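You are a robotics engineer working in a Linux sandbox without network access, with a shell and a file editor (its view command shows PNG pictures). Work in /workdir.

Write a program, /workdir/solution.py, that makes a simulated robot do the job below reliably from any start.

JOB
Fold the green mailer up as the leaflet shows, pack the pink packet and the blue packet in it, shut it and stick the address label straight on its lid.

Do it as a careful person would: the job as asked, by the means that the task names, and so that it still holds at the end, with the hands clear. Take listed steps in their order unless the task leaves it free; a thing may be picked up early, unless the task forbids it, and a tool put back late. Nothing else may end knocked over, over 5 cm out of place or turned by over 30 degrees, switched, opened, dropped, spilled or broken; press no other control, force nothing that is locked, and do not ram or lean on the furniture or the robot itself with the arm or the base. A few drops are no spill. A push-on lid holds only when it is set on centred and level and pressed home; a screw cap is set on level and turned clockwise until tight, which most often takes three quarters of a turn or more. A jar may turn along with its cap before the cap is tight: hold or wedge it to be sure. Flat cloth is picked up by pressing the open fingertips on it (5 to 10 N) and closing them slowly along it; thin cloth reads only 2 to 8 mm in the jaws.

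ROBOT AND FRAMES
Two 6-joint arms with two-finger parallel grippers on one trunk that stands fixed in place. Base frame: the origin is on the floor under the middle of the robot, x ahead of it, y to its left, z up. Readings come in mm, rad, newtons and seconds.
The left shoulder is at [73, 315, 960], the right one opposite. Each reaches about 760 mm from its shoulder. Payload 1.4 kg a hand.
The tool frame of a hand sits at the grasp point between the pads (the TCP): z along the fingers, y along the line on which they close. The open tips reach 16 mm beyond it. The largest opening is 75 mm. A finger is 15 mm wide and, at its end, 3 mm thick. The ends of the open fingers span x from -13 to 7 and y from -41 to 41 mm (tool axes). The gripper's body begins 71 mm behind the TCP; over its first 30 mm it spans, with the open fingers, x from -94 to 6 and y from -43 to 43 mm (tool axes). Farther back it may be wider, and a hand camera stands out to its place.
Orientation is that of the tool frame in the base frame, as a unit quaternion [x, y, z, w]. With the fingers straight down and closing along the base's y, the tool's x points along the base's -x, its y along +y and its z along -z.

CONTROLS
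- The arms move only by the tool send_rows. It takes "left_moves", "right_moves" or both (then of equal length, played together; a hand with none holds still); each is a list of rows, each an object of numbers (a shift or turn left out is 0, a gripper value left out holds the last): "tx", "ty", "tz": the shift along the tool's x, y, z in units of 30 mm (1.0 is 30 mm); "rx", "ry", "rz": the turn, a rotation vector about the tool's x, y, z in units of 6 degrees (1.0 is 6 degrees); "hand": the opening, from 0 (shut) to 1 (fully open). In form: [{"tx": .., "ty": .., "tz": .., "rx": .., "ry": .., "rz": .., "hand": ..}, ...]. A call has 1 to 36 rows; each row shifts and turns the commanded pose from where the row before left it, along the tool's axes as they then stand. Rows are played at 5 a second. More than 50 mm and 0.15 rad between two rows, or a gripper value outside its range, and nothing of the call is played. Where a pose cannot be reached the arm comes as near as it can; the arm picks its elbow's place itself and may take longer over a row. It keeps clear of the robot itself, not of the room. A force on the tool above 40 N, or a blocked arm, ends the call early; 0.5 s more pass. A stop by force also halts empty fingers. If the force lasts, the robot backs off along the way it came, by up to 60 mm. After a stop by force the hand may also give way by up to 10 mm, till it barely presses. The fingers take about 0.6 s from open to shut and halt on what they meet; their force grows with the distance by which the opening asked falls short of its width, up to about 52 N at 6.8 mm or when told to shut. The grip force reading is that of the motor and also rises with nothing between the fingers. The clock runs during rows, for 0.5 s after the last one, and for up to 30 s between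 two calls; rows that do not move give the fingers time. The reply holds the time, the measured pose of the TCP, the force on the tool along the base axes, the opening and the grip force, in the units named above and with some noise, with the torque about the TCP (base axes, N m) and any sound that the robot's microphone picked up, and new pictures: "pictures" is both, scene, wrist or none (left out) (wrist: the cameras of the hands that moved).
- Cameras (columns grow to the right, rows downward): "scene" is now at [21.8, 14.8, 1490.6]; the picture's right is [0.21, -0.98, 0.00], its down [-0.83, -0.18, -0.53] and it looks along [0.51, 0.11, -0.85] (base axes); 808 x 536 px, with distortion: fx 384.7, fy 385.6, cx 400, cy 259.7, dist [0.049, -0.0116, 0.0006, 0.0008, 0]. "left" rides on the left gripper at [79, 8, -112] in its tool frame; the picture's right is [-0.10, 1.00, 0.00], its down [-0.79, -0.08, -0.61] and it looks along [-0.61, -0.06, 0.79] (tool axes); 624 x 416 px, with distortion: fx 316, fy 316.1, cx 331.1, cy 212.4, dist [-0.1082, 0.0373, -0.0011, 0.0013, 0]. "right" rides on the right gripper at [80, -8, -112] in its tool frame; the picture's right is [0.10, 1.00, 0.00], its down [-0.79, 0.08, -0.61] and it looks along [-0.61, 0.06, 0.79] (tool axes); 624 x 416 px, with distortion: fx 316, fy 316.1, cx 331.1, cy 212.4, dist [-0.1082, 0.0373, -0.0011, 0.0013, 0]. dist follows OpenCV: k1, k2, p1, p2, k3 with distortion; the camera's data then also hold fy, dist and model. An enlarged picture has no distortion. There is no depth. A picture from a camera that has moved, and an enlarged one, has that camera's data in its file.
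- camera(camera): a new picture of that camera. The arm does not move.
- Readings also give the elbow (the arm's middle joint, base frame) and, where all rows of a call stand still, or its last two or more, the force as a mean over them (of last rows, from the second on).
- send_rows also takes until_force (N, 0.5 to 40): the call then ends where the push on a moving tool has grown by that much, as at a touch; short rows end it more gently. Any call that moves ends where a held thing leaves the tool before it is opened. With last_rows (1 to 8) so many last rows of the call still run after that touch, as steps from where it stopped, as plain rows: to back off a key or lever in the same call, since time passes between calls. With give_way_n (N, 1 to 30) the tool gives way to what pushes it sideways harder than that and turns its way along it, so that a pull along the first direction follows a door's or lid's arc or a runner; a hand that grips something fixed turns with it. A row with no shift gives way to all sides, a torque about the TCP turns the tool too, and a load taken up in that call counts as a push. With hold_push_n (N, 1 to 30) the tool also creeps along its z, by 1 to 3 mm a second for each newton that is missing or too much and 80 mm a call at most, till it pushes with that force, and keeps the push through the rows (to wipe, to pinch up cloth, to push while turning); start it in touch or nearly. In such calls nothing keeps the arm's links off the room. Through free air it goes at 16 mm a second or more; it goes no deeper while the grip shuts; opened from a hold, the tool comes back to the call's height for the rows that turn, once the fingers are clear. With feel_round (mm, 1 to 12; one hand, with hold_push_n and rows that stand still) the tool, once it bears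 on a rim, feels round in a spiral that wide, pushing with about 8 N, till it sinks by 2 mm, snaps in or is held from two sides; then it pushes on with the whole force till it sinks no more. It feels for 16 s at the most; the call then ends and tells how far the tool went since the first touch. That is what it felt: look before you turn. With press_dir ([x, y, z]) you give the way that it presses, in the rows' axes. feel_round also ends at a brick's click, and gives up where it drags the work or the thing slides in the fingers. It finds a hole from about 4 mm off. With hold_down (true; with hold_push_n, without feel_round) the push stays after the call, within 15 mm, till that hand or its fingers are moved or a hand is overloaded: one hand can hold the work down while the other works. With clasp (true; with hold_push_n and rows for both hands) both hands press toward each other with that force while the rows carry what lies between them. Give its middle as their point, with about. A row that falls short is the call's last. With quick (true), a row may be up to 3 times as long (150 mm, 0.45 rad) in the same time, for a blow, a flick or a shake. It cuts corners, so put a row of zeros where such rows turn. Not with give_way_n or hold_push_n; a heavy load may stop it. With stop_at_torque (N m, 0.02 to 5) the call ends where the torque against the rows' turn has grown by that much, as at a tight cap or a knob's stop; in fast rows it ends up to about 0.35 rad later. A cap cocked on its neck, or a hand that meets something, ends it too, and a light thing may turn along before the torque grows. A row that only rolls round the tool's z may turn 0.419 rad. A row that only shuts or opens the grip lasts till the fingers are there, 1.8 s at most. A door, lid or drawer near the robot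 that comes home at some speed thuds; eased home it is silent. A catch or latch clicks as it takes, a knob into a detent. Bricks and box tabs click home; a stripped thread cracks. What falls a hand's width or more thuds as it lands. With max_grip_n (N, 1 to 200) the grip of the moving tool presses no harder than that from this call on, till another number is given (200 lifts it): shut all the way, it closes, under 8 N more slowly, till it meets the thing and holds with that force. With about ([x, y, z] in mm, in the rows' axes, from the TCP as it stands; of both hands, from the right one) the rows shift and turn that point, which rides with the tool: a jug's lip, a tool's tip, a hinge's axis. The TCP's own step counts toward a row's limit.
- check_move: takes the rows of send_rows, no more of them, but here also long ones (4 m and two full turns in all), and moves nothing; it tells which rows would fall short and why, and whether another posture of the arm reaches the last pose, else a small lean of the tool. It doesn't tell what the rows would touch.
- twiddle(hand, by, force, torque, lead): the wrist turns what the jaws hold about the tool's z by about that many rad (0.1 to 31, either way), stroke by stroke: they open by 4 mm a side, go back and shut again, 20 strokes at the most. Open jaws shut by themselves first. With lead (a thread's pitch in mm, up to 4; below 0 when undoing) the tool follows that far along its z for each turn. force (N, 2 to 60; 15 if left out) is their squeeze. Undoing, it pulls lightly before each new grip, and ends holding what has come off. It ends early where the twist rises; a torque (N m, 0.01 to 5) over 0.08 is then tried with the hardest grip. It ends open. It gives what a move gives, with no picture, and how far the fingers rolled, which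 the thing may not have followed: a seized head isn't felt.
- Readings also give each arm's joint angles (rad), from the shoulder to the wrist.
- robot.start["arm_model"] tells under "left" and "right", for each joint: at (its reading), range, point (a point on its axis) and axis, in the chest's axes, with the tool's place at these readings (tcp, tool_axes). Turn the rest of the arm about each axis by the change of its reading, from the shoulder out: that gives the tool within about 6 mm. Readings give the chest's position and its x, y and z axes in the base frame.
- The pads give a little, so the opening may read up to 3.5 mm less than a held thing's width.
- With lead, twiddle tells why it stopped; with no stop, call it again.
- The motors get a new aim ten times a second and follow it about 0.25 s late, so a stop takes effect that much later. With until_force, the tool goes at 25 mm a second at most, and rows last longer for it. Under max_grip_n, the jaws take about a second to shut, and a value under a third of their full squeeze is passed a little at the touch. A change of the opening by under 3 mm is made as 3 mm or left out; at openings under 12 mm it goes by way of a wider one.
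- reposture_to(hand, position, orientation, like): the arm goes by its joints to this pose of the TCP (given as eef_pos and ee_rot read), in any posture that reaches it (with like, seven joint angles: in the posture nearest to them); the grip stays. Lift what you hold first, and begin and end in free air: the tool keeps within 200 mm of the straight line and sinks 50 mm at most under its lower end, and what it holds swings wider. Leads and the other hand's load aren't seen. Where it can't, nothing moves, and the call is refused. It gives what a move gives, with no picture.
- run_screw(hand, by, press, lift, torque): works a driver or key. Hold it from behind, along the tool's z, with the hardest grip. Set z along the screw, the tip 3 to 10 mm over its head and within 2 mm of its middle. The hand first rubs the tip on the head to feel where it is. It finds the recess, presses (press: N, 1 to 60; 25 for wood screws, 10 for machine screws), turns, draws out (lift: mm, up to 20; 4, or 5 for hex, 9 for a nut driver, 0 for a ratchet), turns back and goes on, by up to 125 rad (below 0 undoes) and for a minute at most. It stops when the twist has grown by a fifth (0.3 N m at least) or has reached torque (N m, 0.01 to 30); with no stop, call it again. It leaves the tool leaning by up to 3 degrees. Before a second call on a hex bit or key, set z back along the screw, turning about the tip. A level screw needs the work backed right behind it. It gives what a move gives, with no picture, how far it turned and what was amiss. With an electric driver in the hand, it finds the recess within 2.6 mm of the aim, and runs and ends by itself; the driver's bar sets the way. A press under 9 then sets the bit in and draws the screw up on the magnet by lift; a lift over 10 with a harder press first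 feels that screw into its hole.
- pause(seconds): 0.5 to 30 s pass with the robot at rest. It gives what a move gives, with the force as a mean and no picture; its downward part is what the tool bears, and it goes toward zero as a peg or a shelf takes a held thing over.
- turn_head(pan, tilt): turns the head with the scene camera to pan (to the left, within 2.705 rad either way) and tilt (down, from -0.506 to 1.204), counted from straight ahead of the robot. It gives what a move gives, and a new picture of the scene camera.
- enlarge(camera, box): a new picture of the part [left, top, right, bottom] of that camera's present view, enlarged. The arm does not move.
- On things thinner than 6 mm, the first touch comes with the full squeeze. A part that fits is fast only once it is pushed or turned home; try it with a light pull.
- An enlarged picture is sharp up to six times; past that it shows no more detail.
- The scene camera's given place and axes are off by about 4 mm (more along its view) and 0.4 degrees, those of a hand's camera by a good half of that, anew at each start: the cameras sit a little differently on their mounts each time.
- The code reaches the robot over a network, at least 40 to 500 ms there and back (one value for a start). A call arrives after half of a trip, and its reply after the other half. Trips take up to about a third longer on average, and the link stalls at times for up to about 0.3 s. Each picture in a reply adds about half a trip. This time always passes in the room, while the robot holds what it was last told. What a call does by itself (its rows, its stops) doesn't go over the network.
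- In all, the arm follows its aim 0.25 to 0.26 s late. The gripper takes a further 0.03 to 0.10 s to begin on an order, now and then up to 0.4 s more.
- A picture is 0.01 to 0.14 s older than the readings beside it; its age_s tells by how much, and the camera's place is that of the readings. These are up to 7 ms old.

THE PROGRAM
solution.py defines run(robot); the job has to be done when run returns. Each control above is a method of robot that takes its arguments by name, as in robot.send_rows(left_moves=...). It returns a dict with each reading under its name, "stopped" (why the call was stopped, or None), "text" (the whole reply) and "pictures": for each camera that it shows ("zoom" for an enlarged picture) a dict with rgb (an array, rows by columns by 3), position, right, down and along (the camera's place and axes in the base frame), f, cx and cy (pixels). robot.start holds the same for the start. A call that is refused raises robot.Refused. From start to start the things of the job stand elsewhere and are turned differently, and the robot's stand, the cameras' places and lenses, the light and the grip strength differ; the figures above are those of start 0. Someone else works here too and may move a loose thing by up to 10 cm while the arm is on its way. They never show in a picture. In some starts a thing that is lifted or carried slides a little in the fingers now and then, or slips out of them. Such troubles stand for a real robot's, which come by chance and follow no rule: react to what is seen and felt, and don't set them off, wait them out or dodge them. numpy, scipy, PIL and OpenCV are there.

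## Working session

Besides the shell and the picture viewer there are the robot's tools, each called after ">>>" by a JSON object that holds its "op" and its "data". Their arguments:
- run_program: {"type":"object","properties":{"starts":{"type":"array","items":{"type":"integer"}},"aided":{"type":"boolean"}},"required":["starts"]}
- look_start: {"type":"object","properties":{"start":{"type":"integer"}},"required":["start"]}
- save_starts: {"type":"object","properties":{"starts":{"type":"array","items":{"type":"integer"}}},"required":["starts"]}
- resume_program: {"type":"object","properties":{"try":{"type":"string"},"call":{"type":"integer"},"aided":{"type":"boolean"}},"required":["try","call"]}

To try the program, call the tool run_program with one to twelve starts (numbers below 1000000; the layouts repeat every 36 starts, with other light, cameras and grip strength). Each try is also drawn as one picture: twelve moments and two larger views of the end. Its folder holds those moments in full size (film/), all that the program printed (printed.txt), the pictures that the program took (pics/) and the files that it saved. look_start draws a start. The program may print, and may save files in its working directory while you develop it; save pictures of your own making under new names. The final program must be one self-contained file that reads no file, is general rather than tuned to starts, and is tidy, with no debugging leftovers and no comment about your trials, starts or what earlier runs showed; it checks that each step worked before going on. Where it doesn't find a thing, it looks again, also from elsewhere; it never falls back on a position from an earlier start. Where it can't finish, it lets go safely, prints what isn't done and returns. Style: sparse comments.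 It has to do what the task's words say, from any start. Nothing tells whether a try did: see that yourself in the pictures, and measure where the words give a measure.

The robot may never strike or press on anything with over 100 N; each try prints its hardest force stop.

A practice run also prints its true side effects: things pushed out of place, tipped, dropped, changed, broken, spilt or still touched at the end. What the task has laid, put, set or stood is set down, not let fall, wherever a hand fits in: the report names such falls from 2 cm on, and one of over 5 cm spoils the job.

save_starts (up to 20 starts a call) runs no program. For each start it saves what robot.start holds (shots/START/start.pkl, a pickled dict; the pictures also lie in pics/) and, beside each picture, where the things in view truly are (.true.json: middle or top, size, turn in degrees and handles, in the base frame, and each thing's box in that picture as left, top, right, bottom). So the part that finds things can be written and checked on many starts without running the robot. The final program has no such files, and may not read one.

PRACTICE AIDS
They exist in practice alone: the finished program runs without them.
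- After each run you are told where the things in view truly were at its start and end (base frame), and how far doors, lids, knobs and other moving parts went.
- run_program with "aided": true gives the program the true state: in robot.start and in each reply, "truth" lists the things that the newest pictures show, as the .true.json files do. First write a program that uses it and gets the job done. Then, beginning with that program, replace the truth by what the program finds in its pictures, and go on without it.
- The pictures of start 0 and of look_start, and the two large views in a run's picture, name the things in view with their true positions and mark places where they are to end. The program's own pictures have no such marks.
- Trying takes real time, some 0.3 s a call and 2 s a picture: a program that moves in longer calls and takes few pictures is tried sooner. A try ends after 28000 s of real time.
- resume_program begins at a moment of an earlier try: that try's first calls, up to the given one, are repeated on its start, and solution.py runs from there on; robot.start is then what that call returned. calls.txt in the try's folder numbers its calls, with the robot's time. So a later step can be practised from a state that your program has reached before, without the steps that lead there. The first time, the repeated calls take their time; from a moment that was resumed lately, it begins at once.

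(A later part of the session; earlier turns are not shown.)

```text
truly, parts that move: green mailer left lid wing turns from 90 (shut) to 0 (open) degrees: -0 at the start, -1.9 to 136.8 on the way, 98.2 at the end; green mailer left back ear turns from 90 (shut) to 0 (open) degrees: -0 at the start, -76.5 to 135.1 on the way, 89.5 at the end; green mailer lid turns from 90 (shut) to 0 (open) degrees: -0 at the start, -51.3 to 91.5 on the way, 91.2 at the end; green mailer tuck flap turns from 90 (shut) to 0 (open) degrees: 0 at the start, 0 to 115.6 on the way, 88.4 at the end; green mailer back wall turns from 90 (shut) to 0 (open) degrees: -0 at the start, -0 to 161.8 on the way, 91.1 at the end; green mailer left outer wall turns from 90 (shut) to 0 (open) degrees: -0 at the start, -0 to 90.4 on the way, 89.6 at the end; green mailer left wall top turns from 90 (shut) to 0 (open) degrees: -0 at the start, -0.1 to 98.1 on the way, 90.4 at the end; green mailer left inner wall turns from 90 (shut) to 0 (open) degrees: -0 at the start, -0 to 112.8 on the way, 89 at the end
Could not stick the label on: the right arm was stopped on its way.

start 460: the program ran to its end; ended at 1543 s after 769 calls; force stops 0; side effects: none; picture: runs/108_start460/film.png
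truly, at the start (base frame, mm): green mailer middle [376.0, 46.0, 741.0], turned -101.0 degrees; pink packet middle [546.0, 224.0, 749.0], turned 124.0 degrees; green mailer inside top [380.0, 45.0, 743.0], turned -101.0 degrees; blue packet middle [393.0, 351.0, 749.0], turned -81.0 degrees; address label middle [507.0, -321.0, 815.0], turned -119.0 degrees; green mailer right wall top middle [347.0, -106.0, 741.0], turned to 0.0 degrees (shut 90.0, open 0.0); green mailer right outer wall middle [354.0, -72.0, 741.0], turned to -0.0 degrees (shut 90.0, open 0.0); green mailer right inner wall middle [341.0, -140.0, 741.0], turned to 0.0 degrees (shut 90.0, open 0.0); green mailer right front ear middle [268.0, -47.0, 741.0], turned to -0.0 degrees (shut 90.0, open 0.0); green mailer right back ear middle [443.0, -80.0, 741.0], turned to 0.0 degrees (shut 90.0, open 0.0); green mailer left front ear middle [309.0, 172.0, 741.0], turned to -0.0 degrees (shut 90.0, open 0.0); green mailer front wall middle [287.0, 63.0, 741.0], turned to 0.0 degrees (shut 90.0, open 0.0); green mailer back wall middle [465.0, 29.0, 741.0], turned to -0.0 degrees (shut 90.0, open 0.0); green mailer left outer wall middle [398.0, 164.0, 741.0], turned to -0.0 degrees (shut 90.0, open 0.0); green mailer left wall top middle [405.0, 198.0, 741.0], turned to 0.0 degrees (shut 90.0, open 0.0); green mailer right lid wing middle [534.0, -86.0, 741.0], turned to 0.0 degrees (shut 90.0, open 0.0)
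truly, at the end (base frame, mm): green mailer middle [373.0, -195.0, 741.0], turned -80.0 degrees; blue packet middle [372.0, -169.0, 752.0], turned -171.0 degrees; address label middle [376.0, -213.0, 804.0], turned -80.0 degrees; green mailer right wall top middle [388.0, -279.0, 804.0], turned to 91.2 degrees (shut 90.0, open 0.0); green mailer right front ear middle [355.0, -284.0, 772.0], turned to 89.5 degrees (shut 90.0, open 0.0); green mailer right outer wall middle [388.0, -282.0, 773.0], turned to 89.5 degrees (shut 90.0, open 0.0); green mailer right lid wing middle [387.0, -269.0, 779.0], turned to 93.9 degrees (shut 90.0, open 0.0); green mailer right inner wall middle [387.0, -275.0, 773.0], turned to 88.1 degrees (shut 90.0, open 0.0); green mailer lid middle [374.0, -195.0, 802.0], turned to 91.5 degrees (shut 90.0, open 0.0); green mailer front wall middle [315.0, -205.0, 773.0], turned to 89.6 degrees (shut 90.0, open 0.0); green mailer tuck flap middle [318.0, -204.0, 772.0], turned to 88.1 degrees (shut 90.0, open 0.0); green mailer right back ear middle [471.0, -273.0, 772.0], turned to -69.9 degrees (shut 90.0, open 0.0); label feeder middle [540.0, -339.0, 777.0], turned -119.0 degrees; teal swab middle [487.0, -567.0, 755.0], turned -1.0 degrees; green mailer back wall middle [431.0, -185.0, 773.0], turned to 90.8 degrees (shut 90.0, open 0.0); teal swab middle [486.0, -592.0, 755.0], turned -1.0 degrees
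truly, parts that move: green mailer right wall top turns from 90 (shut) to 0 (open) degrees: 0 at the start, -0.2 to 99.6 on the way, 91.2 at the end; green mailer right outer wall turns from 90 (shut) to 0 (open) degrees: -0 at the start, -0.1 to 90.4 on the way, 89.5 at the end; green mailer right inner wall turns from 90 (shut) to 0 (open) degrees: 0 at the start, 0 to 105.7 on the way, 88.1 at the end; green mailer right front ear turns from 90 (shut) to 0 (open) degrees: -0 at the start, -70.1 to 143.7 on the way, 89.5 at the end; green mailer right back ear turns from 90 (shut) to 0 (open) degrees: 0 at the start, -69.9 to 0.2 on the way, -69.9 at the end; green mailer left front ear turns from 90 (shut) to 0 (open) degrees: -0 at the start, -70.1 to 142.6 on the way, 89.5 at the end; green mailer front wall turns from 90 (shut) to 0 (open) degrees: 0 at the start, 0 to 158.5 on the way, 89.6 at the end; green mailer back wall turns from 90 (shut) to 0 (open) degrees: -0 at the start, -0 to 162.1 on the way, 90.8 at the end
Could not stand the back wall up: the right hand did not get hold of the card.
Could not stand the back wall up: the right hand did not get hold of the card.
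Could not stand the back wall up: the right hand did not get hold of the card.

start 461: the program ran to its end; ended at 1652 s after 753 calls; force stops 1, the hardest at 40 N; side effects: none; picture: runs/108_start461/film.png
truly, at the start (base frame, mm): green mailer middle [466.0, -84.0, 741.0], turned -117.0 degrees; pink packet middle [374.0, 210.0, 749.0], turned -122.0 degrees; green mailer inside top [470.0, -85.0, 743.0], turned -117.0 degrees; blue packet middle [562.0, 274.0, 749.0], turned -114.0 degrees; address label middle [440.0, -447.0, 815.0], turned -71.0 degrees; green mailer right front ear middle [336.0, -142.0, 741.0], turned to -0.0 degrees (shut 90.0, open 0.0); green mailer left front ear middle [437.0, 56.0, 741.0], turned to -0.0 degrees (shut 90.0, open 0.0); green mailer front wall middle [386.0, -43.0, 741.0], turned to 0.0 degrees (shut 90.0, open 0.0); green mailer right wall top middle [396.0, -222.0, 741.0], turned to 0.0 degrees (shut 90.0, open 0.0); green mailer right outer wall middle [412.0, -191.0, 741.0], turned to -0.0 degrees (shut 90.0, open 0.0); green mailer right inner wall middle [381.0, -252.0, 741.0], turned to 0.0 degrees (shut 90.0, open 0.0); green mailer left outer wall middle [521.0, 23.0, 741.0], turned to -0.0 degrees (shut 90.0, open 0.0); green mailer left wall top middle [536.0, 55.0, 741.0], turned to 0.0 degrees (shut 90.0, open 0.0); green mailer left inner wall middle [552.0, 85.0, 741.0], turned to 0.0 degrees (shut 90.0, open 0.0); green mailer right back ear middle [495.0, -223.0, 741.0], turned to 0.0 degrees (shut 90.0, open 0.0); green mailer back wall middle [547.0, -125.0, 741.0], turned to -0.0 degrees (shut 90.0, open 0.0)
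truly, at the end (base frame, mm): green mailer middle [426.0, -39.0, 741.0], turned -79.0 degrees; blue packet middle [418.0, -10.0, 752.0], turned -171.0 degrees; address label middle [429.0, -50.0, 804.0], turned -78.0 degrees; label feeder middle [475.0, -435.0, 777.0], turned -71.0 degrees; teal swab middle [520.0, -553.0, 755.0], turned -4.0 degrees; teal swab middle [519.0, -578.0, 755.0], turned -4.0 degrees; green mailer right wall top middle [443.0, -122.0, 804.0], turned to 91.0 degrees (shut 90.0, open 0.0); oil stained swab middle [517.0, -603.0, 755.0], turned -4.0 degrees; green mailer right front ear middle [410.0, -129.0, 772.0], turned to 89.5 degrees (shut 90.0, open 0.0); teal swab middle [516.0, -628.0, 755.0], turned -4.0 degrees; green mailer right outer wall middle [443.0, -125.0, 773.0], turned to 89.6 degrees (shut 90.0, open 0.0); swab rest middle [516.0, -628.0, 747.0], turned -94.0 degrees; green mailer right inner wall middle [442.0, -118.0, 773.0], turned to 88.3 degrees (shut 90.0, open 0.0); green mailer right lid wing middle [441.0, -112.0, 779.0], turned to 95.2 degrees (shut 90.0, open 0.0); teal swab middle [514.0, -653.0, 755.0], turned -4.0 degrees
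truly, parts that move: green mailer right front ear turns from 90 (shut) to 0 (open) degrees: -0 at the start, -63.7 to 144.3 on the way, 89.5 at the end; green mailer left front ear turns from 90 (shut) to 0 (open) degrees: -0 at the start, -63.7 to 142.1 on the way, 89.5 at the end; green mailer front wall turns from 90 (shut) to 0 (open) degrees: 0 at the start, 0 to 156.5 on the way, 89.3 at the end; green mailer right wall top turns from 90 (shut) to 0 (open) degrees: 0 at the start, 0 to 99.7 on the way, 91 at the end; green mailer right outer wall turns from 90 (shut) to 0 (open) degrees: -0 at the start, -0 to 90.4 on the way, 89.6 at the end; green mailer right inner wall turns from 90 (shut) to 0 (open) degrees: 0 at the start, 0 to 108.4 on the way, 88.3 at the end; green mailer left outer wall turns from 90 (shut) to 0 (open) degrees: -0 at the start, -0 to 90.4 on the way, 89.6 at the end; green mailer left wall top turns from 90 (shut) to 0 (open) degrees: 0 at the start, -0.1 to 98.4 on the way, 91.5 at the end
Could not lock the right side: a hand was stopped.

start 462: the program ran to its end; ended at 1628 s after 786 calls; force stops 0; side effects: none; picture: runs/108_start462/film.png
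truly, at the start (base frame, mm): green mailer middle [384.0, -34.0, 742.0], turned 133.0 degrees; pink packet middle [333.0, 243.0, 749.0], turned 161.0 degrees; green mailer inside top [381.0, -36.0, 743.0], turned 133.0 degrees; blue packet middle [494.0, 350.0, 749.0], turned -51.0 degrees; address label middle [523.0, -282.0, 815.0], turned -130.0 degrees; green mailer right wall top middle [278.0, 80.0, 742.0], turned to -0.0 degrees (shut 90.0, open 0.0); green mailer right inner wall middle [255.0, 105.0, 742.0], turned to -0.0 degrees (shut 90.0, open 0.0); green mailer right front ear middle [373.0, 109.0, 742.0], turned to -0.0 degrees (shut 90.0, open 0.0); green mailer right outer wall middle [302.0, 54.0, 742.0], turned to -0.0 degrees (shut 90.0, open 0.0); green mailer right back ear middle [243.0, -13.0, 742.0], turned to -0.0 degrees (shut 90.0, open 0.0); green mailer lid middle [252.0, -156.0, 742.0], turned to -0.0 degrees (shut 90.0, open 0.0); green mailer front wall middle [450.0, 28.0, 742.0], turned to -0.0 degrees (shut 90.0, open 0.0); green mailer back wall middle [317.0, -95.0, 742.0], turned to -0.0 degrees (shut 90.0, open 0.0); green mailer right lid wing middle [184.0, -83.0, 742.0], turned to -0.0 degrees (shut 90.0, open 0.0); green mailer tuck flap middle [190.0, -214.0, 741.0], turned to 0.0 degrees (shut 90.0, open 0.0); green mailer left lid wing middle [320.0, -230.0, 742.0], turned to -0.0 degrees (shut 90.0, open 0.0)
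truly, at the end (base frame, mm): green mailer middle [385.0, -98.0, 741.0], turned -85.0 degrees; blue packet middle [390.0, -67.0, 752.0], turned 2.0 degrees; address label middle [388.0, -117.0, 804.0], turned -86.0 degrees; teal swab middle [421.0, -549.0, 755.0], turned -4.0 degrees; teal swab middle [419.0, -574.0, 755.0], turned -4.0 degrees; green mailer right wall top middle [392.0, -182.0, 804.0], turned to 91.0 degrees (shut 90.0, open 0.0); oil stained swab middle [418.0, -599.0, 755.0], turned -4.0 degrees; green mailer right front ear middle [359.0, -185.0, 772.0], turned to 89.5 degrees (shut 90.0, open 0.0); teal swab middle [416.0, -624.0, 755.0], turned -4.0 degrees; green mailer right outer wall middle [392.0, -186.0, 773.0], turned to 89.6 degrees (shut 90.0, open 0.0); green mailer right inner wall middle [392.0, -179.0, 773.0], turned to 88.4 degrees (shut 90.0, open 0.0); green mailer right lid wing middle [392.0, -173.0, 779.0], turned to 94.1 degrees (shut 90.0, open 0.0); swab rest middle [416.0, -624.0, 747.0], turned -94.0 degrees; teal swab middle [414.0, -649.0, 755.0], turned -4.0 degrees; label feeder middle [551.0, -306.0, 777.0], turned -130.0 degrees; teal swab middle [412.0, -674.0, 755.0], turned -4.0 degrees
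truly, parts that move: green mailer right wall top turns from 90 (shut) to 0 (open) degrees: -0 at the start, -0.2 to 91.4 on the way, 91 at the end; green mailer right inner wall turns from 90 (shut) to 0 (open) degrees: -0 at the start, -0 to 110.9 on the way, 88.4 at the end; green mailer right front ear turns from 90 (shut) to 0 (open) degrees: -0 at the start, -71.1 to 145.1 on the way, 89.5 at the end; green mailer right outer wall turns from 90 (shut) to 0 (open) degrees: -0 at the start, -0 to 90.4 on the way, 89.6 at the end; green mailer right back ear turns from 90 (shut) to 0 (open) degrees: -0 at the start, -47.2 to 137.4 on the way, 89.5 at the end; green mailer lid turns from 90 (shut) to 0 (open) degrees: -0 at the start, -54.8 to 91.3 on the way, 91.3 at the end; green mailer front wall turns from 90 (shut) to 0 (open) degrees: -0 at the start, -0 to 158.8 on the way, 89.3 at the end; green mailer back wall turns from 90 (shut) to 0 (open) degrees: -0 at the start, -0 to 161.4 on the way, 91 at the end

start 463: the program ran to its end; ended at 1655 s after 772 calls; force stops 0; side effects: none; picture: runs/108_start463/film.png
truly, at the start (base frame, mm): green mailer middle [408.0, 77.0, 741.0], turned -127.0 degrees; pink packet middle [470.0, 357.0, 749.0], turned 62.0 degrees; green mailer inside top [412.0, 75.0, 743.0], turned -127.0 degrees; blue packet middle [572.0, 190.0, 752.0], turned -88.0 degrees; address label middle [465.0, -357.0, 815.0], turned -72.0 degrees; green mailer right inner wall middle [295.0, -74.0, 741.0], turned to 0.0 degrees (shut 90.0, open 0.0); green mailer right wall top middle [315.0, -47.0, 741.0], turned to 0.0 degrees (shut 90.0, open 0.0); green mailer right outer wall middle [336.0, -19.0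, 741.0], turned to 0.0 degrees (shut 90.0, open 0.0); green mailer right front ear middle [270.0, 42.0, 742.0], turned to -0.0 degrees (shut 90.0, open 0.0); green mailer right back ear middle [413.0, -65.0, 741.0], turned to 0.0 degrees (shut 90.0, open 0.0); green mailer front wall middle [336.0, 131.0, 742.0], turned to -0.0 degrees (shut 90.0, open 0.0); green mailer right lid wing middle [492.0, -111.0, 741.0], turned to 0.0 degrees (shut 90.0, open 0.0); green mailer back wall middle [481.0, 23.0, 741.0], turned to 0.0 degrees (shut 90.0, open 0.0); green mailer lid middle [552.0, -30.0, 741.0], turned to -0.0 degrees (shut 90.0, open 0.0); green mailer left front ear middle [404.0, 220.0, 742.0], turned to -0.0 degrees (shut 90.0, open 0.0); green mailer left outer wall middle [480.0, 173.0, 741.0], turned to -0.0 degrees (shut 90.0, open 0.0)
truly, at the end (base frame, mm): green mailer middle [411.0, -30.0, 741.0], turned -78.0 degrees; blue packet middle [408.0, -3.0, 752.0], turned 10.0 degrees; address label middle [414.0, -42.0, 804.0], turned -78.0 degrees; label feeder middle [501.0, -346.0, 777.0], turned -72.0 degrees; teal swab middle [468.0, -505.0, 755.0], turned -6.0 degrees; teal swab middle [465.0, -529.0, 755.0], turned -6.0 degrees; oil stained swab middle [462.0, -554.0, 755.0], turned -6.0 degrees; teal swab middle [460.0, -579.0, 755.0], turned -6.0 degrees; swab rest middle [460.0, -579.0, 747.0], turned -96.0 degrees; teal swab middle [457.0, -604.0, 755.0], turned -6.0 degrees; teal swab middle [454.0, -629.0, 755.0], turned -6.0 degrees; teal swab middle [451.0, -654.0, 755.0], turned -6.0 degrees; green mailer right wall top middle [428.0, -113.0, 804.0], turned to 90.5 degrees (shut 90.0, open 0.0); green mailer right front ear middle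 [396.0, -120.0, 772.0], turned to 89.5 degrees (shut 90.0, open 0.0); green mailer right outer wall middle [429.0, -116.0, 773.0], turned to 89.6 degrees (shut 90.0, open 0.0); green mailer right inner wall middle [428.0, -109.0, 773.0], turned to 88.9 degrees (shut 90.0, open 0.0)
truly, parts that move: green mailer right inner wall turns from 90 (shut) to 0 (open) degrees: 0 at the start, 0 to 111.7 on the way, 88.9 at the end; green mailer right wall top turns from 90 (shut) to 0 (open) degrees: 0 at the start, -0.1 to 99.5 on the way, 90.5 at the end; green mailer right outer wall turns from 90 (shut) to 0 (open) degrees: 0 at the start, -0.3 to 90.4 on the way, 89.6 at the end; green mailer right front ear turns from 90 (shut) to 0 (open) degrees: -0 at the start, -66.8 to 142 on the way, 89.5 at the end; green mailer right back ear turns from 90 (shut) to 0 (open) degrees: 0 at the start, -51.3 to 138.7 on the way, 89.5 at the end; green mailer front wall turns from 90 (shut) to 0 (open) degrees: -0 at the start, -0 to 157.5 on the way, 89.4 at the end; green mailer right lid wing turns from 90 (shut) to 0 (open) degrees: 0 at the start, 0 to 172 on the way, 94.8 at the end; green mailer back wall turns from 90 (shut) to 0 (open) degrees: 0 at the start, 0 to 162 on the way, 91 at the end
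Could not pack the blue packet: the blue packet was moved.

start 464: the program ran to its end; ended at 1710 s after 833 calls; force stops 0; side effects: none; picture: runs/108_start464/film.png
truly, at the start (base frame, mm): green mailer middle [431.0, -192.0, 742.0], turned 30.0 degrees; pink packet middle [280.0, 202.0, 749.0], turned -103.0 degrees; green mailer inside top [429.0, -189.0, 743.0], turned 30.0 degrees; blue packet middle [328.0, 321.0, 749.0], turned 37.0 degrees; address label middle [401.0, -422.0, 815.0], turned -69.0 degrees; green mailer left outer wall middle [327.0, -252.0, 742.0], turned to -0.0 degrees (shut 90.0, open 0.0); green mailer left wall top middle [297.0, -270.0, 742.0], turned to -0.0 degrees (shut 90.0, open 0.0); green mailer tuck flap middle [298.0, 37.0, 741.0], turned to 0.0 degrees (shut 90.0, open 0.0); green mailer left inner wall middle [267.0, -287.0, 742.0], turned to -0.0 degrees (shut 90.0, open 0.0); green mailer left back ear middle [290.0, -171.0, 742.0], turned to -0.0 degrees (shut 90.0, open 0.0); green mailer left front ear middle [379.0, -325.0, 742.0], turned to -0.0 degrees (shut 90.0, open 0.0); green mailer lid middle [341.0, -37.0, 742.0], turned to -0.0 degrees (shut 90.0, open 0.0); green mailer left lid wing middle [254.0, -87.0, 742.0], turned to -0.0 degrees (shut 90.0, open 0.0); label feeder middle [436.0, -409.0, 777.0], turned -69.0 degrees; green mailer back wall middle [385.0, -114.0, 742.0], turned to -0.0 degrees (shut 90.0, open 0.0); green mailer right lid wing middle [427.0, 14.0, 742.0], turned to -0.0 degrees (shut 90.0, open 0.0)
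truly, at the end (base frame, mm): green mailer middle [376.0, -118.0, 741.0], turned -86.0 degrees; blue packet middle [382.0, -92.0, 752.0], turned 4.0 degrees; address label middle [375.0, -135.0, 804.0], turned -85.0 degrees; label feeder middle [436.0, -409.0, 777.0], turned -69.0 degrees; green mailer right wall top middle [383.0, -203.0, 805.0], turned to 90.4 degrees (shut 90.0, open 0.0); green mailer right front ear middle [350.0, -206.0, 772.0], turned to 89.5 degrees (shut 90.0, open 0.0); green mailer right outer wall middle [383.0, -207.0, 773.0], turned to 89.6 degrees (shut 90.0, open 0.0); green mailer right lid wing middle [383.0, -193.0, 779.0], turned to 94.3 degrees (shut 90.0, open 0.0); green mailer right inner wall middle [382.0, -200.0, 773.0], turned to 88.9 degrees (shut 90.0, open 0.0); teal swab middle [418.0, -602.0, 755.0], turned -2.0 degrees; teal swab middle [417.0, -627.0, 755.0], turned -2.0 degrees; oil stained swab middle [416.0, -652.0, 755.0], turned -2.0 degrees; green mailer lid middle [377.0, -118.0, 802.0], turned to 91.3 degrees (shut 90.0, open 0.0); teal swab middle [415.0, -677.0, 755.0], turned -2.0 degrees; green mailer front wall middle [317.0, -123.0, 773.0], turned to 89.4 degrees (shut 90.0, open 0.0); green mailer tuck flap middle [320.0, -122.0, 772.0], turned to 88.3 degrees (shut 90.0, open 0.0)
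truly, parts that move: green mailer left outer wall turns from 90 (shut) to 0 (open) degrees: -0 at the start, -0 to 90.4 on the way, 89.6 at the end; green mailer left wall top turns from 90 (shut) to 0 (open) degrees: -0 at the start, -0.1 to 98.3 on the way, 91.3 at the end; green mailer tuck flap turns from 90 (shut) to 0 (open) degrees: 0 at the start, 0 to 115.7 on the way, 88.3 at the end; green mailer left inner wall turns from 90 (shut) to 0 (open) degrees: -0 at the start, -0.1 to 109.7 on the way, 88.1 at the end; green mailer left back ear turns from 90 (shut) to 0 (open) degrees: -0 at the start, -72.6 to 143.2 on the way, 89.5 at the end; green mailer left front ear turns from 90 (shut) to 0 (open) degrees: -0 at the start, -69.7 to 143.7 on the way, 89.5 at the end; green mailer lid turns from 90 (shut) to 0 (open) degrees: -0 at the start, -51 to 91.3 on the way, 91.3 at the end; green mailer left lid wing turns from 90 (shut) to 0 (open) degrees: -0 at the start, -2.6 to 138.3 on the way, 97.4 at the end

start 465: the program ran to its end; ended at 1667 s after 814 calls; force stops 1, the hardest at 40 N; side effects: none; picture: runs/108_start465/film.png
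truly, at the start (base frame, mm): green mailer middle [397.0, 99.0, 742.0], turned -124.0 degrees; pink packet middle [346.0, 318.0, 749.0], turned 11.0 degrees; green mailer inside top [400.0, 96.0, 743.0], turned -124.0 degrees; blue packet middle [521.0, 385.0, 749.0], turned -151.0 degrees; address label middle [403.0, -238.0, 815.0], turned -99.0 degrees; green mailer right inner wall middle [291.0, -58.0, 742.0], turned to -0.0 degrees (shut 90.0, open 0.0); green mailer right wall top middle [310.0, -30.0, 742.0], turned to -0.0 degrees (shut 90.0, open 0.0); green mailer right outer wall middle [330.0, -1.0, 742.0], turned to 0.0 degrees (shut 90.0, open 0.0); green mailer left front ear middle [386.0, 241.0, 742.0], turned to -0.0 degrees (shut 90.0, open 0.0); green mailer right front ear middle [261.0, 56.0, 742.0], turned to -0.0 degrees (shut 90.0, open 0.0); green mailer front wall middle [322.0, 149.0, 742.0], turned to -0.0 degrees (shut 90.0, open 0.0); green mailer right back ear middle [409.0, -44.0, 742.0], turned to -0.0 degrees (shut 90.0, open 0.0); green mailer left outer wall middle [464.0, 198.0, 742.0], turned to 0.0 degrees (shut 90.0, open 0.0); green mailer left wall top middle [484.0, 227.0, 742.0], turned to -0.0 degrees (shut 90.0, open 0.0); green mailer left inner wall middle [503.0, 255.0, 742.0], turned to -0.0 degrees (shut 90.0, open 0.0); green mailer back wall middle [472.0, 48.0, 742.0], turned to -0.0 degrees (shut 90.0, open 0.0)
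truly, at the end (base frame, mm): green mailer middle [369.0, -49.0, 741.0], turned -75.0 degrees; blue packet middle [369.0, -18.0, 752.0], turned -168.0 degrees; address label middle [372.0, -65.0, 804.0], turned -75.0 degrees; teal swab middle [469.0, -462.0, 755.0], turned -2.0 degrees; teal swab middle [468.0, -487.0, 755.0], turned -2.0 degrees; oil stained swab middle [467.0, -512.0, 755.0], turned -2.0 degrees; label feeder middle [440.0, -244.0, 777.0], turned -99.0 degrees; teal swab middle [466.0, -537.0, 755.0], turned -2.0 degrees; teal swab middle [465.0, -562.0, 755.0], turned -2.0 degrees; swab rest middle [466.0, -537.0, 747.0], turned -92.0 degrees; teal swab middle [464.0, -587.0, 755.0], turned -2.0 degrees; green mailer right wall top middle [391.0, -132.0, 804.0], turned to 91.0 degrees (shut 90.0, open 0.0); teal swab middle [463.0, -612.0, 755.0], turned -2.0 degrees; green mailer right front ear middle [359.0, -140.0, 772.0], turned to 89.5 degrees (shut 90.0, open 0.0); green mailer right outer wall middle [392.0, -135.0, 773.0], turned to 89.6 degrees (shut 90.0, open 0.0); green mailer right inner wall middle [390.0, -128.0, 773.0], turned to 88.4 degrees (shut 90.0, open 0.0)
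truly, parts that move: green mailer right inner wall turns from 90 (shut) to 0 (open) degrees: -0 at the start, -0 to 108.7 on the way, 88.4 at the end; green mailer right wall top turns from 90 (shut) to 0 (open) degrees: -0 at the start, -0.1 to 98.3 on the way, 91 at the end; green mailer right outer wall turns from 90 (shut) to 0 (open) degrees: 0 at the start, 0 to 90.4 on the way, 89.6 at the end; green mailer left front ear turns from 90 (shut) to 0 (open) degrees: -0 at the start, -71.8 to 139.5 on the way, 89.5 at the end; green mailer right front ear turns from 90 (shut) to 0 (open) degrees: -0 at the start, -71.8 to 143.4 on the way, 89.5 at the end; green mailer front wall turns from 90 (shut) to 0 (open) degrees: -0 at the start, -0 to 159 on the way, 89.3 at the end; green mailer right back ear turns from 90 (shut) to 0 (open) degrees: -0 at the start, -43.6 to 140.4 on the way, 89.5 at the end; green mailer left outer wall turns from 90 (shut) to 0 (open) degrees: 0 at the start, 0 to 90.4 on the way, 89.6 at the end
```

```bash
cd /workdir && ls runs | grep '^108' && cat runs/108_start460/printed.txt | head -60 && ls runs/108_start460/pics | wc -l && wc -l solution.py src/*.py
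```

```text
108_start454
108_start455
108_start456
108_start457
108_start458
108_start459
108_start460
108_start461
108_start462
108_start463
108_start464
108_start465
Could not stand the back wall up: the right hand did not get hold of the card.
Could not stand the back wall up: the right hand did not get hold of the card.
Could not stand the back wall up: the right hand did not get hold of the card.
254
  2367 solution.py
   222 src/arrange.py
    79 src/blank.py
     5 src/cal25.py
   353 src/core.py
    74 src/dev.py
    79 src/dev2.py
   111 src/dev3.py
    15 src/e1.py
    44 src/e10.py
    23 src/e11.py
    52 src/e12.py
    20 src/e2.py
    22 src/e3.py
    29 src/e4.py
    57 src/e5.py
    13 src/e6.py
    35 src/e7.py
    18 src/e8.py
    23 src/e9.py
    82 src/ex.py
    14 src/f1.py
   390 src/fold.py
    21 src/g1.py
     6 src/g2.py
    30 src/g3.py
    21 src/h1.py
    20 src/h2.py
    20 src/k1.py
   113 src/label.py
   211 src/lid.py
    83 src/main.py
   186 src/mover.py
   105 src/pack.py
   102 src/plan.py
    63 src/shape.py
   249 src/sight.py
   237 src/survey.py
    39 src/t0.py
     1 src/x1.py
    19 src/x2.py
    13 src/x3.py
    20 src/x4.py
  5686 total
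```

```bash
cd /workdir && cat src/survey.py && cat src/main.py
```

```text
AREA = (140, -720), (860, 720)
PACKETS = ("pink", "blue")
# How far off an arm's joints, its base and its camera may be, then the head camera (mm and rad).
ARM_ERRORS = np.repeat([0.02, 0.07, 8, 0.02, 2, 0.005], 3)
HEAD_ERRORS = np.repeat([5, 0.007], 3)
Sighting = namedtuple("Sighting", "arm q way assumed place pivot weight")


def merit(fit):
    return fit.agreed - 2 * fit.missed - 3 * fit.stray - 5 * max(0, fit.angles["front"] - 102)


def sound(fit):
    return fit.agreed - 2 * fit.missed > 40


def doubts(crease, angle):
    """The other ways in which a crease that was worked on may stand."""
    if crease == "base":
        return [{"base": base, "back": back} for base, back in ((15, 15), (35, 35), (0, 80))]
    if angle == 90:
        return [{"lid": 55, "tuck": 55}] if crease == "lid" else []
    if crease[0] == "top":
        parts = [(part, crease[1]) for part in ("outer", "top", "inner")]
        return [dict(zip(parts, state)) for state in ((12, 1, 1), (30, 1, 1), (52, 4, 4), (51, 57, 22), (89, 78, 102))]
    return [{crease: other} for other in (-60, -30, 1, 12, 30, 55, 80, 105) if other > 0 or crease == "lid"]


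class Surveyor(Mover):
    """Finds the things on the table, and the errors of the arms and cameras."""

    def __init__(self, robot):
        super().__init__(robot)
        self.sight, self.sightings, self.contacts, self.errors = np.eye(4), [], [], np.zeros(45)
        self.wide = View(robot.turn_head(pan=0, tilt=1.0)["pictures"]["scene"], self.sight)
        self.wood = wood_colour(self.wide)
        self.table = find_table(self.wide, self.wood)
        self.furnish()

    def view(self, low, high, top=80):
        """An enlarged picture of that part of the table, without the robot."""
        corners = self.wide.project(block(*zip(low[:2], high[:2]), (TABLE, TABLE + top)))
        size = np.array(self.wide.rgb.shape[1::-1])
        box = np.r_[np.clip(corners.min(0), 0, size - 60), np.clip(corners.max(0), 60, size)]
        view = View(self.robot.enlarge(camera="scene", box=box.astype(int).tolist())["pictures"]["zoom"], self.sight)
        view.hide(self.robot_solids())
        return view

    def view_round(self, points, margin=50):
        return self.view(points.min(0) - margin, points.max(0) + margin, points[:, 2].max() - TABLE)

    def hand_view(self, arm):
        self.hold(arm, pictures="wrist")
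        view = View(self.reply["pictures"][arm.name], arm.pose @ arm.mount @ inverse(arm.read))
        view.hide(self.robot_solids())
        return view

    def robot_solids(self):
        solids, cube = [block((-100, 153), (-450, 450), (855, 890))], block(*[(-34, 34)] * 3)
        for arm in self.arms:
            joints = limbs(arm, arm.q)[1]
            solids += [apply(arm.pose, solid) for solid in hand_shape(4 * round(arm.opening / 4)).solids]
            solids += [np.r_[cube + p, cube + q] for p, q in zip(joints, joints[1:])]
        return solids

    def search(self, guess, seek):
        """Where a thing may be, with the picture that shows it: as guessed, then as seen from the head and from the hands."""
        if guess is not None:
            yield guess, []
        self.rest()
        view = self.view(*AREA)
        yield seek(view), []
        for arm in self.arms:
            for y in (250, 90):
                self.travel(arm, Touch(posed(attitude(-25 * arm.side, 4), [290, y * arm.side, 945]), WIDEST))
                view = self.hand_view(arm)
                self.rest(arm)
                yield seek(view), [view]

    def find(self, name):
        """The pose of a packet, or of the label on its feeder."""
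        clues, height = (packet_clues(name), 9) if name in PACKETS else (label_clues(self.wood), 75)
        halves = [self.table @ frame(None, [-350, y, height]) for y in (-300, -880)]

        def seek(view):
            return max((match(view, clues, half, range(0, 360, 12), 292, 4) for half in halves), key=lambda found: found[1])[0]

        for guess, views in self.search(self.loose.get(name), seek):
            for view in [self.view_round(guess[None, :3, 3], 100), *views]:
                pose, score = match(view, clues, guess, range(0, 360, 6), 60, 2)
                self.noted("find", name, view, pose, score)
                if score > 0.65 and gap(pose, guess)[0] < 45:
                    self.loose[name] = match(view, clues[:1], pose, np.arange(-8, 8, 0.5), 6, 0.75)[0]
                    if name == "label":
                        self.loose["feeder"] = self.loose[name]
                    self.furnish()
                    return self.loose[name]
        raise Failed(f"the {name}{' packet' * (name in PACKETS)} is not to be seen")

    def card(self, place=None):
        return apply(self.place if place is None else place, card_points(tuple(self.angles.items())))

    def card_view(self, place):
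        view = self.view_round(self.card(place))
        view.hide([apply(T, SOLIDS[name]) for name, T in self.loose.items()])
        self.seen = view
        return view

    def look(self, *creases):
        """Find the mailer's place and angles; the named creases may stand anyhow."""
        middle = frame(None, [430, -40, TABLE])
        known = self.place if self.place[2, 3] else None
        for guess, _ in self.search(known, lambda view: locate(view, middle, self.angles, self.headings(), 320)):
            view = self.card_view(guess)
            starts = guess, locate(view, guess, self.angles, range(-24, 25, 4), 60)
            fit = max((fit_card(view, place, self.angles) for place in starts), key=merit)
            for crease in creases:
                guesses = [{**fit.angles, **doubt} for doubt in doubts(crease, fit.angles[crease])]
                other = max([fit, *(fit_card(view, fit.place, angles) for angles in guesses)], key=merit)
                # From above, a lid that has sprung up differs from a shut one only by the green outside the box.
                if merit(other) > merit(fit) + 15 and (fit.angles["lid"] != 90 or other.stray < fit.stray - 1):
                    fit = other
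            self.noted("look", view, fit)
            if sound(fit):
                self.place, self.angles = fit.place, fit.angles
                if self.angles["lid"] > 90:
                    self.angles["lid"] = 89
                if self.angles["base"] < 5:
                    self.angles["base"] = 0
                return
        raise Failed("the mailer is not to be seen")

    def glance(self):
        """Check the mailer's place while the hands are at it."""
        fit = fit_card(self.card_view(self.place), self.place, self.angles)
        self.noted("glance", self.seen, fit)
        if fit.missed > fit.agreed or gap(fit.place, self.place)[0] > 25:
            raise Failed("the mailer was moved")
        if sound(fit):
            self.place = fit.place

    def headings(self):
        """A shut box looks the same from both ends."""
        return heading(self.place) + np.arange(-60, 61, 6) if self.angles["lid"] > 45 else range(0, 360, 6)

    def take_stock(self):
        self.rest()
        view = self.view(*AREA)
        self.table = find_table(view, self.wood)
        self.furnish()
        self.rest()
        self.look()
        for name in (*PACKETS, "label"):
            self.find(name)
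        known = card_solids(self.place, self.angles) + [apply(T, SOLIDS[name]) for name, T in self.loose.items()]
        self.others = list(find_others(view, self.wood, self.table, known))
        self.furnish()

    def viewpoints(self, arm, count):
        """Widely differing poses from which the hand's camera sees much of the blank."""
        found = []
        eye, along = np.array([79, 8 * arm.side, -112]), unit([-0.5, -0.06 * arm.side, 0.87])
        for _ in range(4000):
            R = attitude(*RANDOM.uniform([-150, -35, -75], [150, 60, 75]))
            ray = R @ along
            target = apply(self.place, [0, 55, 0]) + [*RANDOM.uniform(-60, 60, 2), 0]
            touch = Touch(posed(R, target - ray * RANDOM.uniform(230, 330), eye))
            if ray[2] < -0.5 and touch.pose[2, 3] > TABLE + 85 and arm.at_ease(arm.solve(touch.pose), 0.15):
                spare = margins(self.stage({arm: touch, self.hand(arm.side): self.resting(self.hand(arm.side))}), self.room)
                if all(m > (15 if "joints" in name else 35) for name, m in spare.items() if name.startswith((arm.name, "hands"))):
                    found.append((arm.solve(touch.pose), touch))
            if len(found) > 12 * count:
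                break
        chosen = found[:1]
        while len(chosen) < min(count, len(found)):
            chosen.append(max(found, key=lambda f: min(np.linalg.norm(f[0] - q) for q, _ in chosen)))
        while chosen:
            yield chosen.pop(np.argmin([np.abs(q - arm.aim).max() for q, _ in chosen]))[1]

    def sighting(self, view, arm=None):
        pivot = (arm.pose if arm else self.place)[:3, 3]
        view.hide([apply(T, SOLIDS[name]) for name, T in self.loose.items()])
        fit = fit_card(view, locate(view, self.place, self.angles, (-8, -4, 0, 4, 8), 80), self.angles, pivot)
        self.noted("sighting", view, fit)
        if fit.agreed < 70 + 3 * fit.missed:
            return []
        spread = np.linalg.inv(fit.information) + np.diag(np.repeat([0.6, 0.002] if arm else [0.3, 0.0005], 3) ** 2)
        return [Sighting(arm, arm and arm.q, arm and arm.way[0], arm.pose @ arm.mount if arm else self.sight,
                         fit.place, pivot, np.linalg.inv(np.linalg.cholesky(spread)))]

    def calibrate(self):
        """Look at the flat blank with every camera, and find the errors that make all the sightings agree."""
        self.take_stock()
        sightings, before = self.sighting(self.view_round(self.card())), self.place
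        for arm in self.arms:
            seen = []
            for count in (9, 4, 4):
                for touch in self.viewpoints(arm, count) if len(seen) < 8 else ():
                    self.travel(arm, touch, 35)
                    seen += self.sighting(self.hand_view(arm), arm)
            self.rest(arm)
            if len(seen) < 6 or not sightings:
                raise Failed("the cameras do not see enough of the blank")
            sightings += seen
        self.look()
        if gap(before, self.place)[0] > 4:
            raise Failed("the blank was moved")
        self.sightings = sightings
        self.adjust()
        self.take_stock()

    def adjust(self):
        def misfit(x):
            errors, (dx, dy, yaw) = x[:42] * np.r_[ARM_ERRORS, ARM_ERRORS, HEAD_ERRORS], x[42:]
            for arm, e in zip(self.arms, (errors[:18], errors[18:36])):
                arm.offset, arm.base, arm.mount = e[:6], nudge(e[6:12], arm.shoulder), nudge(e[12:], [79, 0, -112])
            self.sight, out = nudge(errors[36:], self.wide.eye), [x]
            first = self.sightings[0].place
            place = frame(turn(UP, heading(first) + 5 * yaw), [*first[:2, 3] + [50 * dx, 50 * dy], TABLE])
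            for s in self.sightings:
                camera = s.arm.true_pose(s.q, s.way) @ s.arm.mount if s.arm else self.sight
                off = s.assumed @ inverse(camera) @ place @ inverse(s.place)
                out.append(s.weight @ np.r_[apply(off, s.pivot) - s.pivot, rot_log(off[:3, :3])])
            out += [np.full(6, 0.6 * (apply(arm.true_pose(q), TIP)[2] - TABLE - CARD)) for arm, q in self.contacts]
            return np.concatenate(out)

        for _ in range(3):
            start, slopes, weights = misfit(self.errors), approx_fprime(self.errors, misfit, 1e-4), 1
            for _ in range(10):
                step = np.linalg.solve(slopes.T * weights @ slopes, -slopes.T * weights @ start)
                left = ((start + slopes @ step)[len(step):].reshape(-1, 6) ** 2).mean(1)
                weights = np.r_[np.ones(len(step)), np.repeat(1 / (1 + left / 6), 6)]
            self.errors = self.errors + step
        self.noted("adjusted", misfit(self.errors))
        if np.median(np.abs(misfit(self.errors))) > 2:
            self.sightings = []
            raise Failed("the cameras do not agree")
SIDES = {1: "right", -1: "left"}
# A computation that breaks down on a poor picture fails its step like any other mishap.
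MISHAPS = Failed, ValueError, IndexError, cv2.error


class Worker(Labeller):
    def __init__(self, robot):
        super().__init__(robot)
        self.tries = Counter()

    def remaining(self):
        """The steps still to be done, each with its name and the creases that it works on, or None if the next follows at once."""
        angles = self.angles
        if not self.sightings:
            yield "find the things", self.calibrate, []
        if len(self.contacts) < 2:
            yield "lay the blank out", self.lay_out, []
        if angles["front"] < 12.5 - 1.5 * self.tries["lift the front wall"]:
            yield "lift the front wall", self.lift_front, ["front"]
        for wall, action, more in (("front", self.raise_front, []), ("back", self.raise_back, ["base"])):
            if angles[wall] < (76 if angles["back"] < 40 else 66) and max(angles[wall + " ear", side] for side in SIDES) < 40:
                yield f"raise the {wall} wall", action, [*more, wall, (wall + " ear", 1), (wall + " ear", -1)]
        for side in (-1, 1):
            for wall in ("back", "front"):
                if angles[wall + " ear", side] < 65 and angles["outer", side] < 15:
                    yield f"fold the {SIDES[side]} {wall} ear", partial(self.fold_ear, wall, side), [(wall + " ear", side)]
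        for side in (1, -1):
            bent = angles["outer", side] > 19 - 3 * self.tries[f"bend the {SIDES[side]} side up"]
            stooping = angles["back"] < (82 if bent else 86) - 3 * self.tries["stand the back wall up"]
            if stooping and angles["top", -1] < 20:
                yield "stand the back wall up", self.stand_back, []
            if not bent:
                yield f"bend the {SIDES[side]} side up", partial(self.rock, side), [("outer", side)]
            if not self.locked(side):
                action = self.retake_side if angles["outer", side] > 78 else self.roll_side
                yield f"lock the {SIDES[side]} side", partial(action, side), [("top", side)]
        for colour in PACKETS:
            if colour not in self.packed:
                yield f"pack the {colour} packet", partial(self.pack, colour), []
        if angles["lid"] < 61:
            for name, flap, side in (("right wing", ("wing", 1), 1), ("left wing", ("wing", -1), -1), ("tuck flap", "tuck", -1)):
                if angles[flap] < 40 and angles["lid"] < 3 and not self.wings_in:
                    yield f"crease the {name}", partial(self.crease, flap, side), [flap]
            for side in SIDES:
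                if side not in self.wings_in:
                    yield f"fold the {SIDES[side]} wing in", partial(self.flatten_wing, side), ["lid"]
            yield "tuck the lid in", self.shut_lid, ["lid", "tuck"]
        if angles["lid"] < 90:
            yield "press the lid shut", self.press_lid, ["lid"]
        if not self.label_hold:
            yield "take the label", self.take_label, None
        if not self.label_laid:
            yield "stick the label on", self.lay_label, []
        if not self.label_rubbed:
            yield "rub the label down", self.rub_label, []

    def work(self):
        while step := next(self.remaining(), None):
            name, action, creases = step
            self.tries[name] += 1
            if self.tries[name] > 7:
                raise Failed(f"seven tries to {name} have failed")
            self.noted("step", name)
            try:
                action()
                if creases is None:
                    continue
                self.rest()
            except (*MISHAPS, self.robot.Refused) as failure:
                print(f"Could not {name}: {failure}.")
                self.noted("failed", failure)
                self.withdraw(*self.arms)
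                creases = dict.fromkeys([*(creases or []), "lid"])
            self.look(*creases)


def run(robot):
    worker = Worker(robot)
    try:
        worker.work()
    except (*MISHAPS, robot.Refused) as failure:
        worker.withdraw(*worker.arms)
        print(f"Stopped, as {failure}. Not done: {', '.join(name for name, _, _ in worker.remaining())}.")
```

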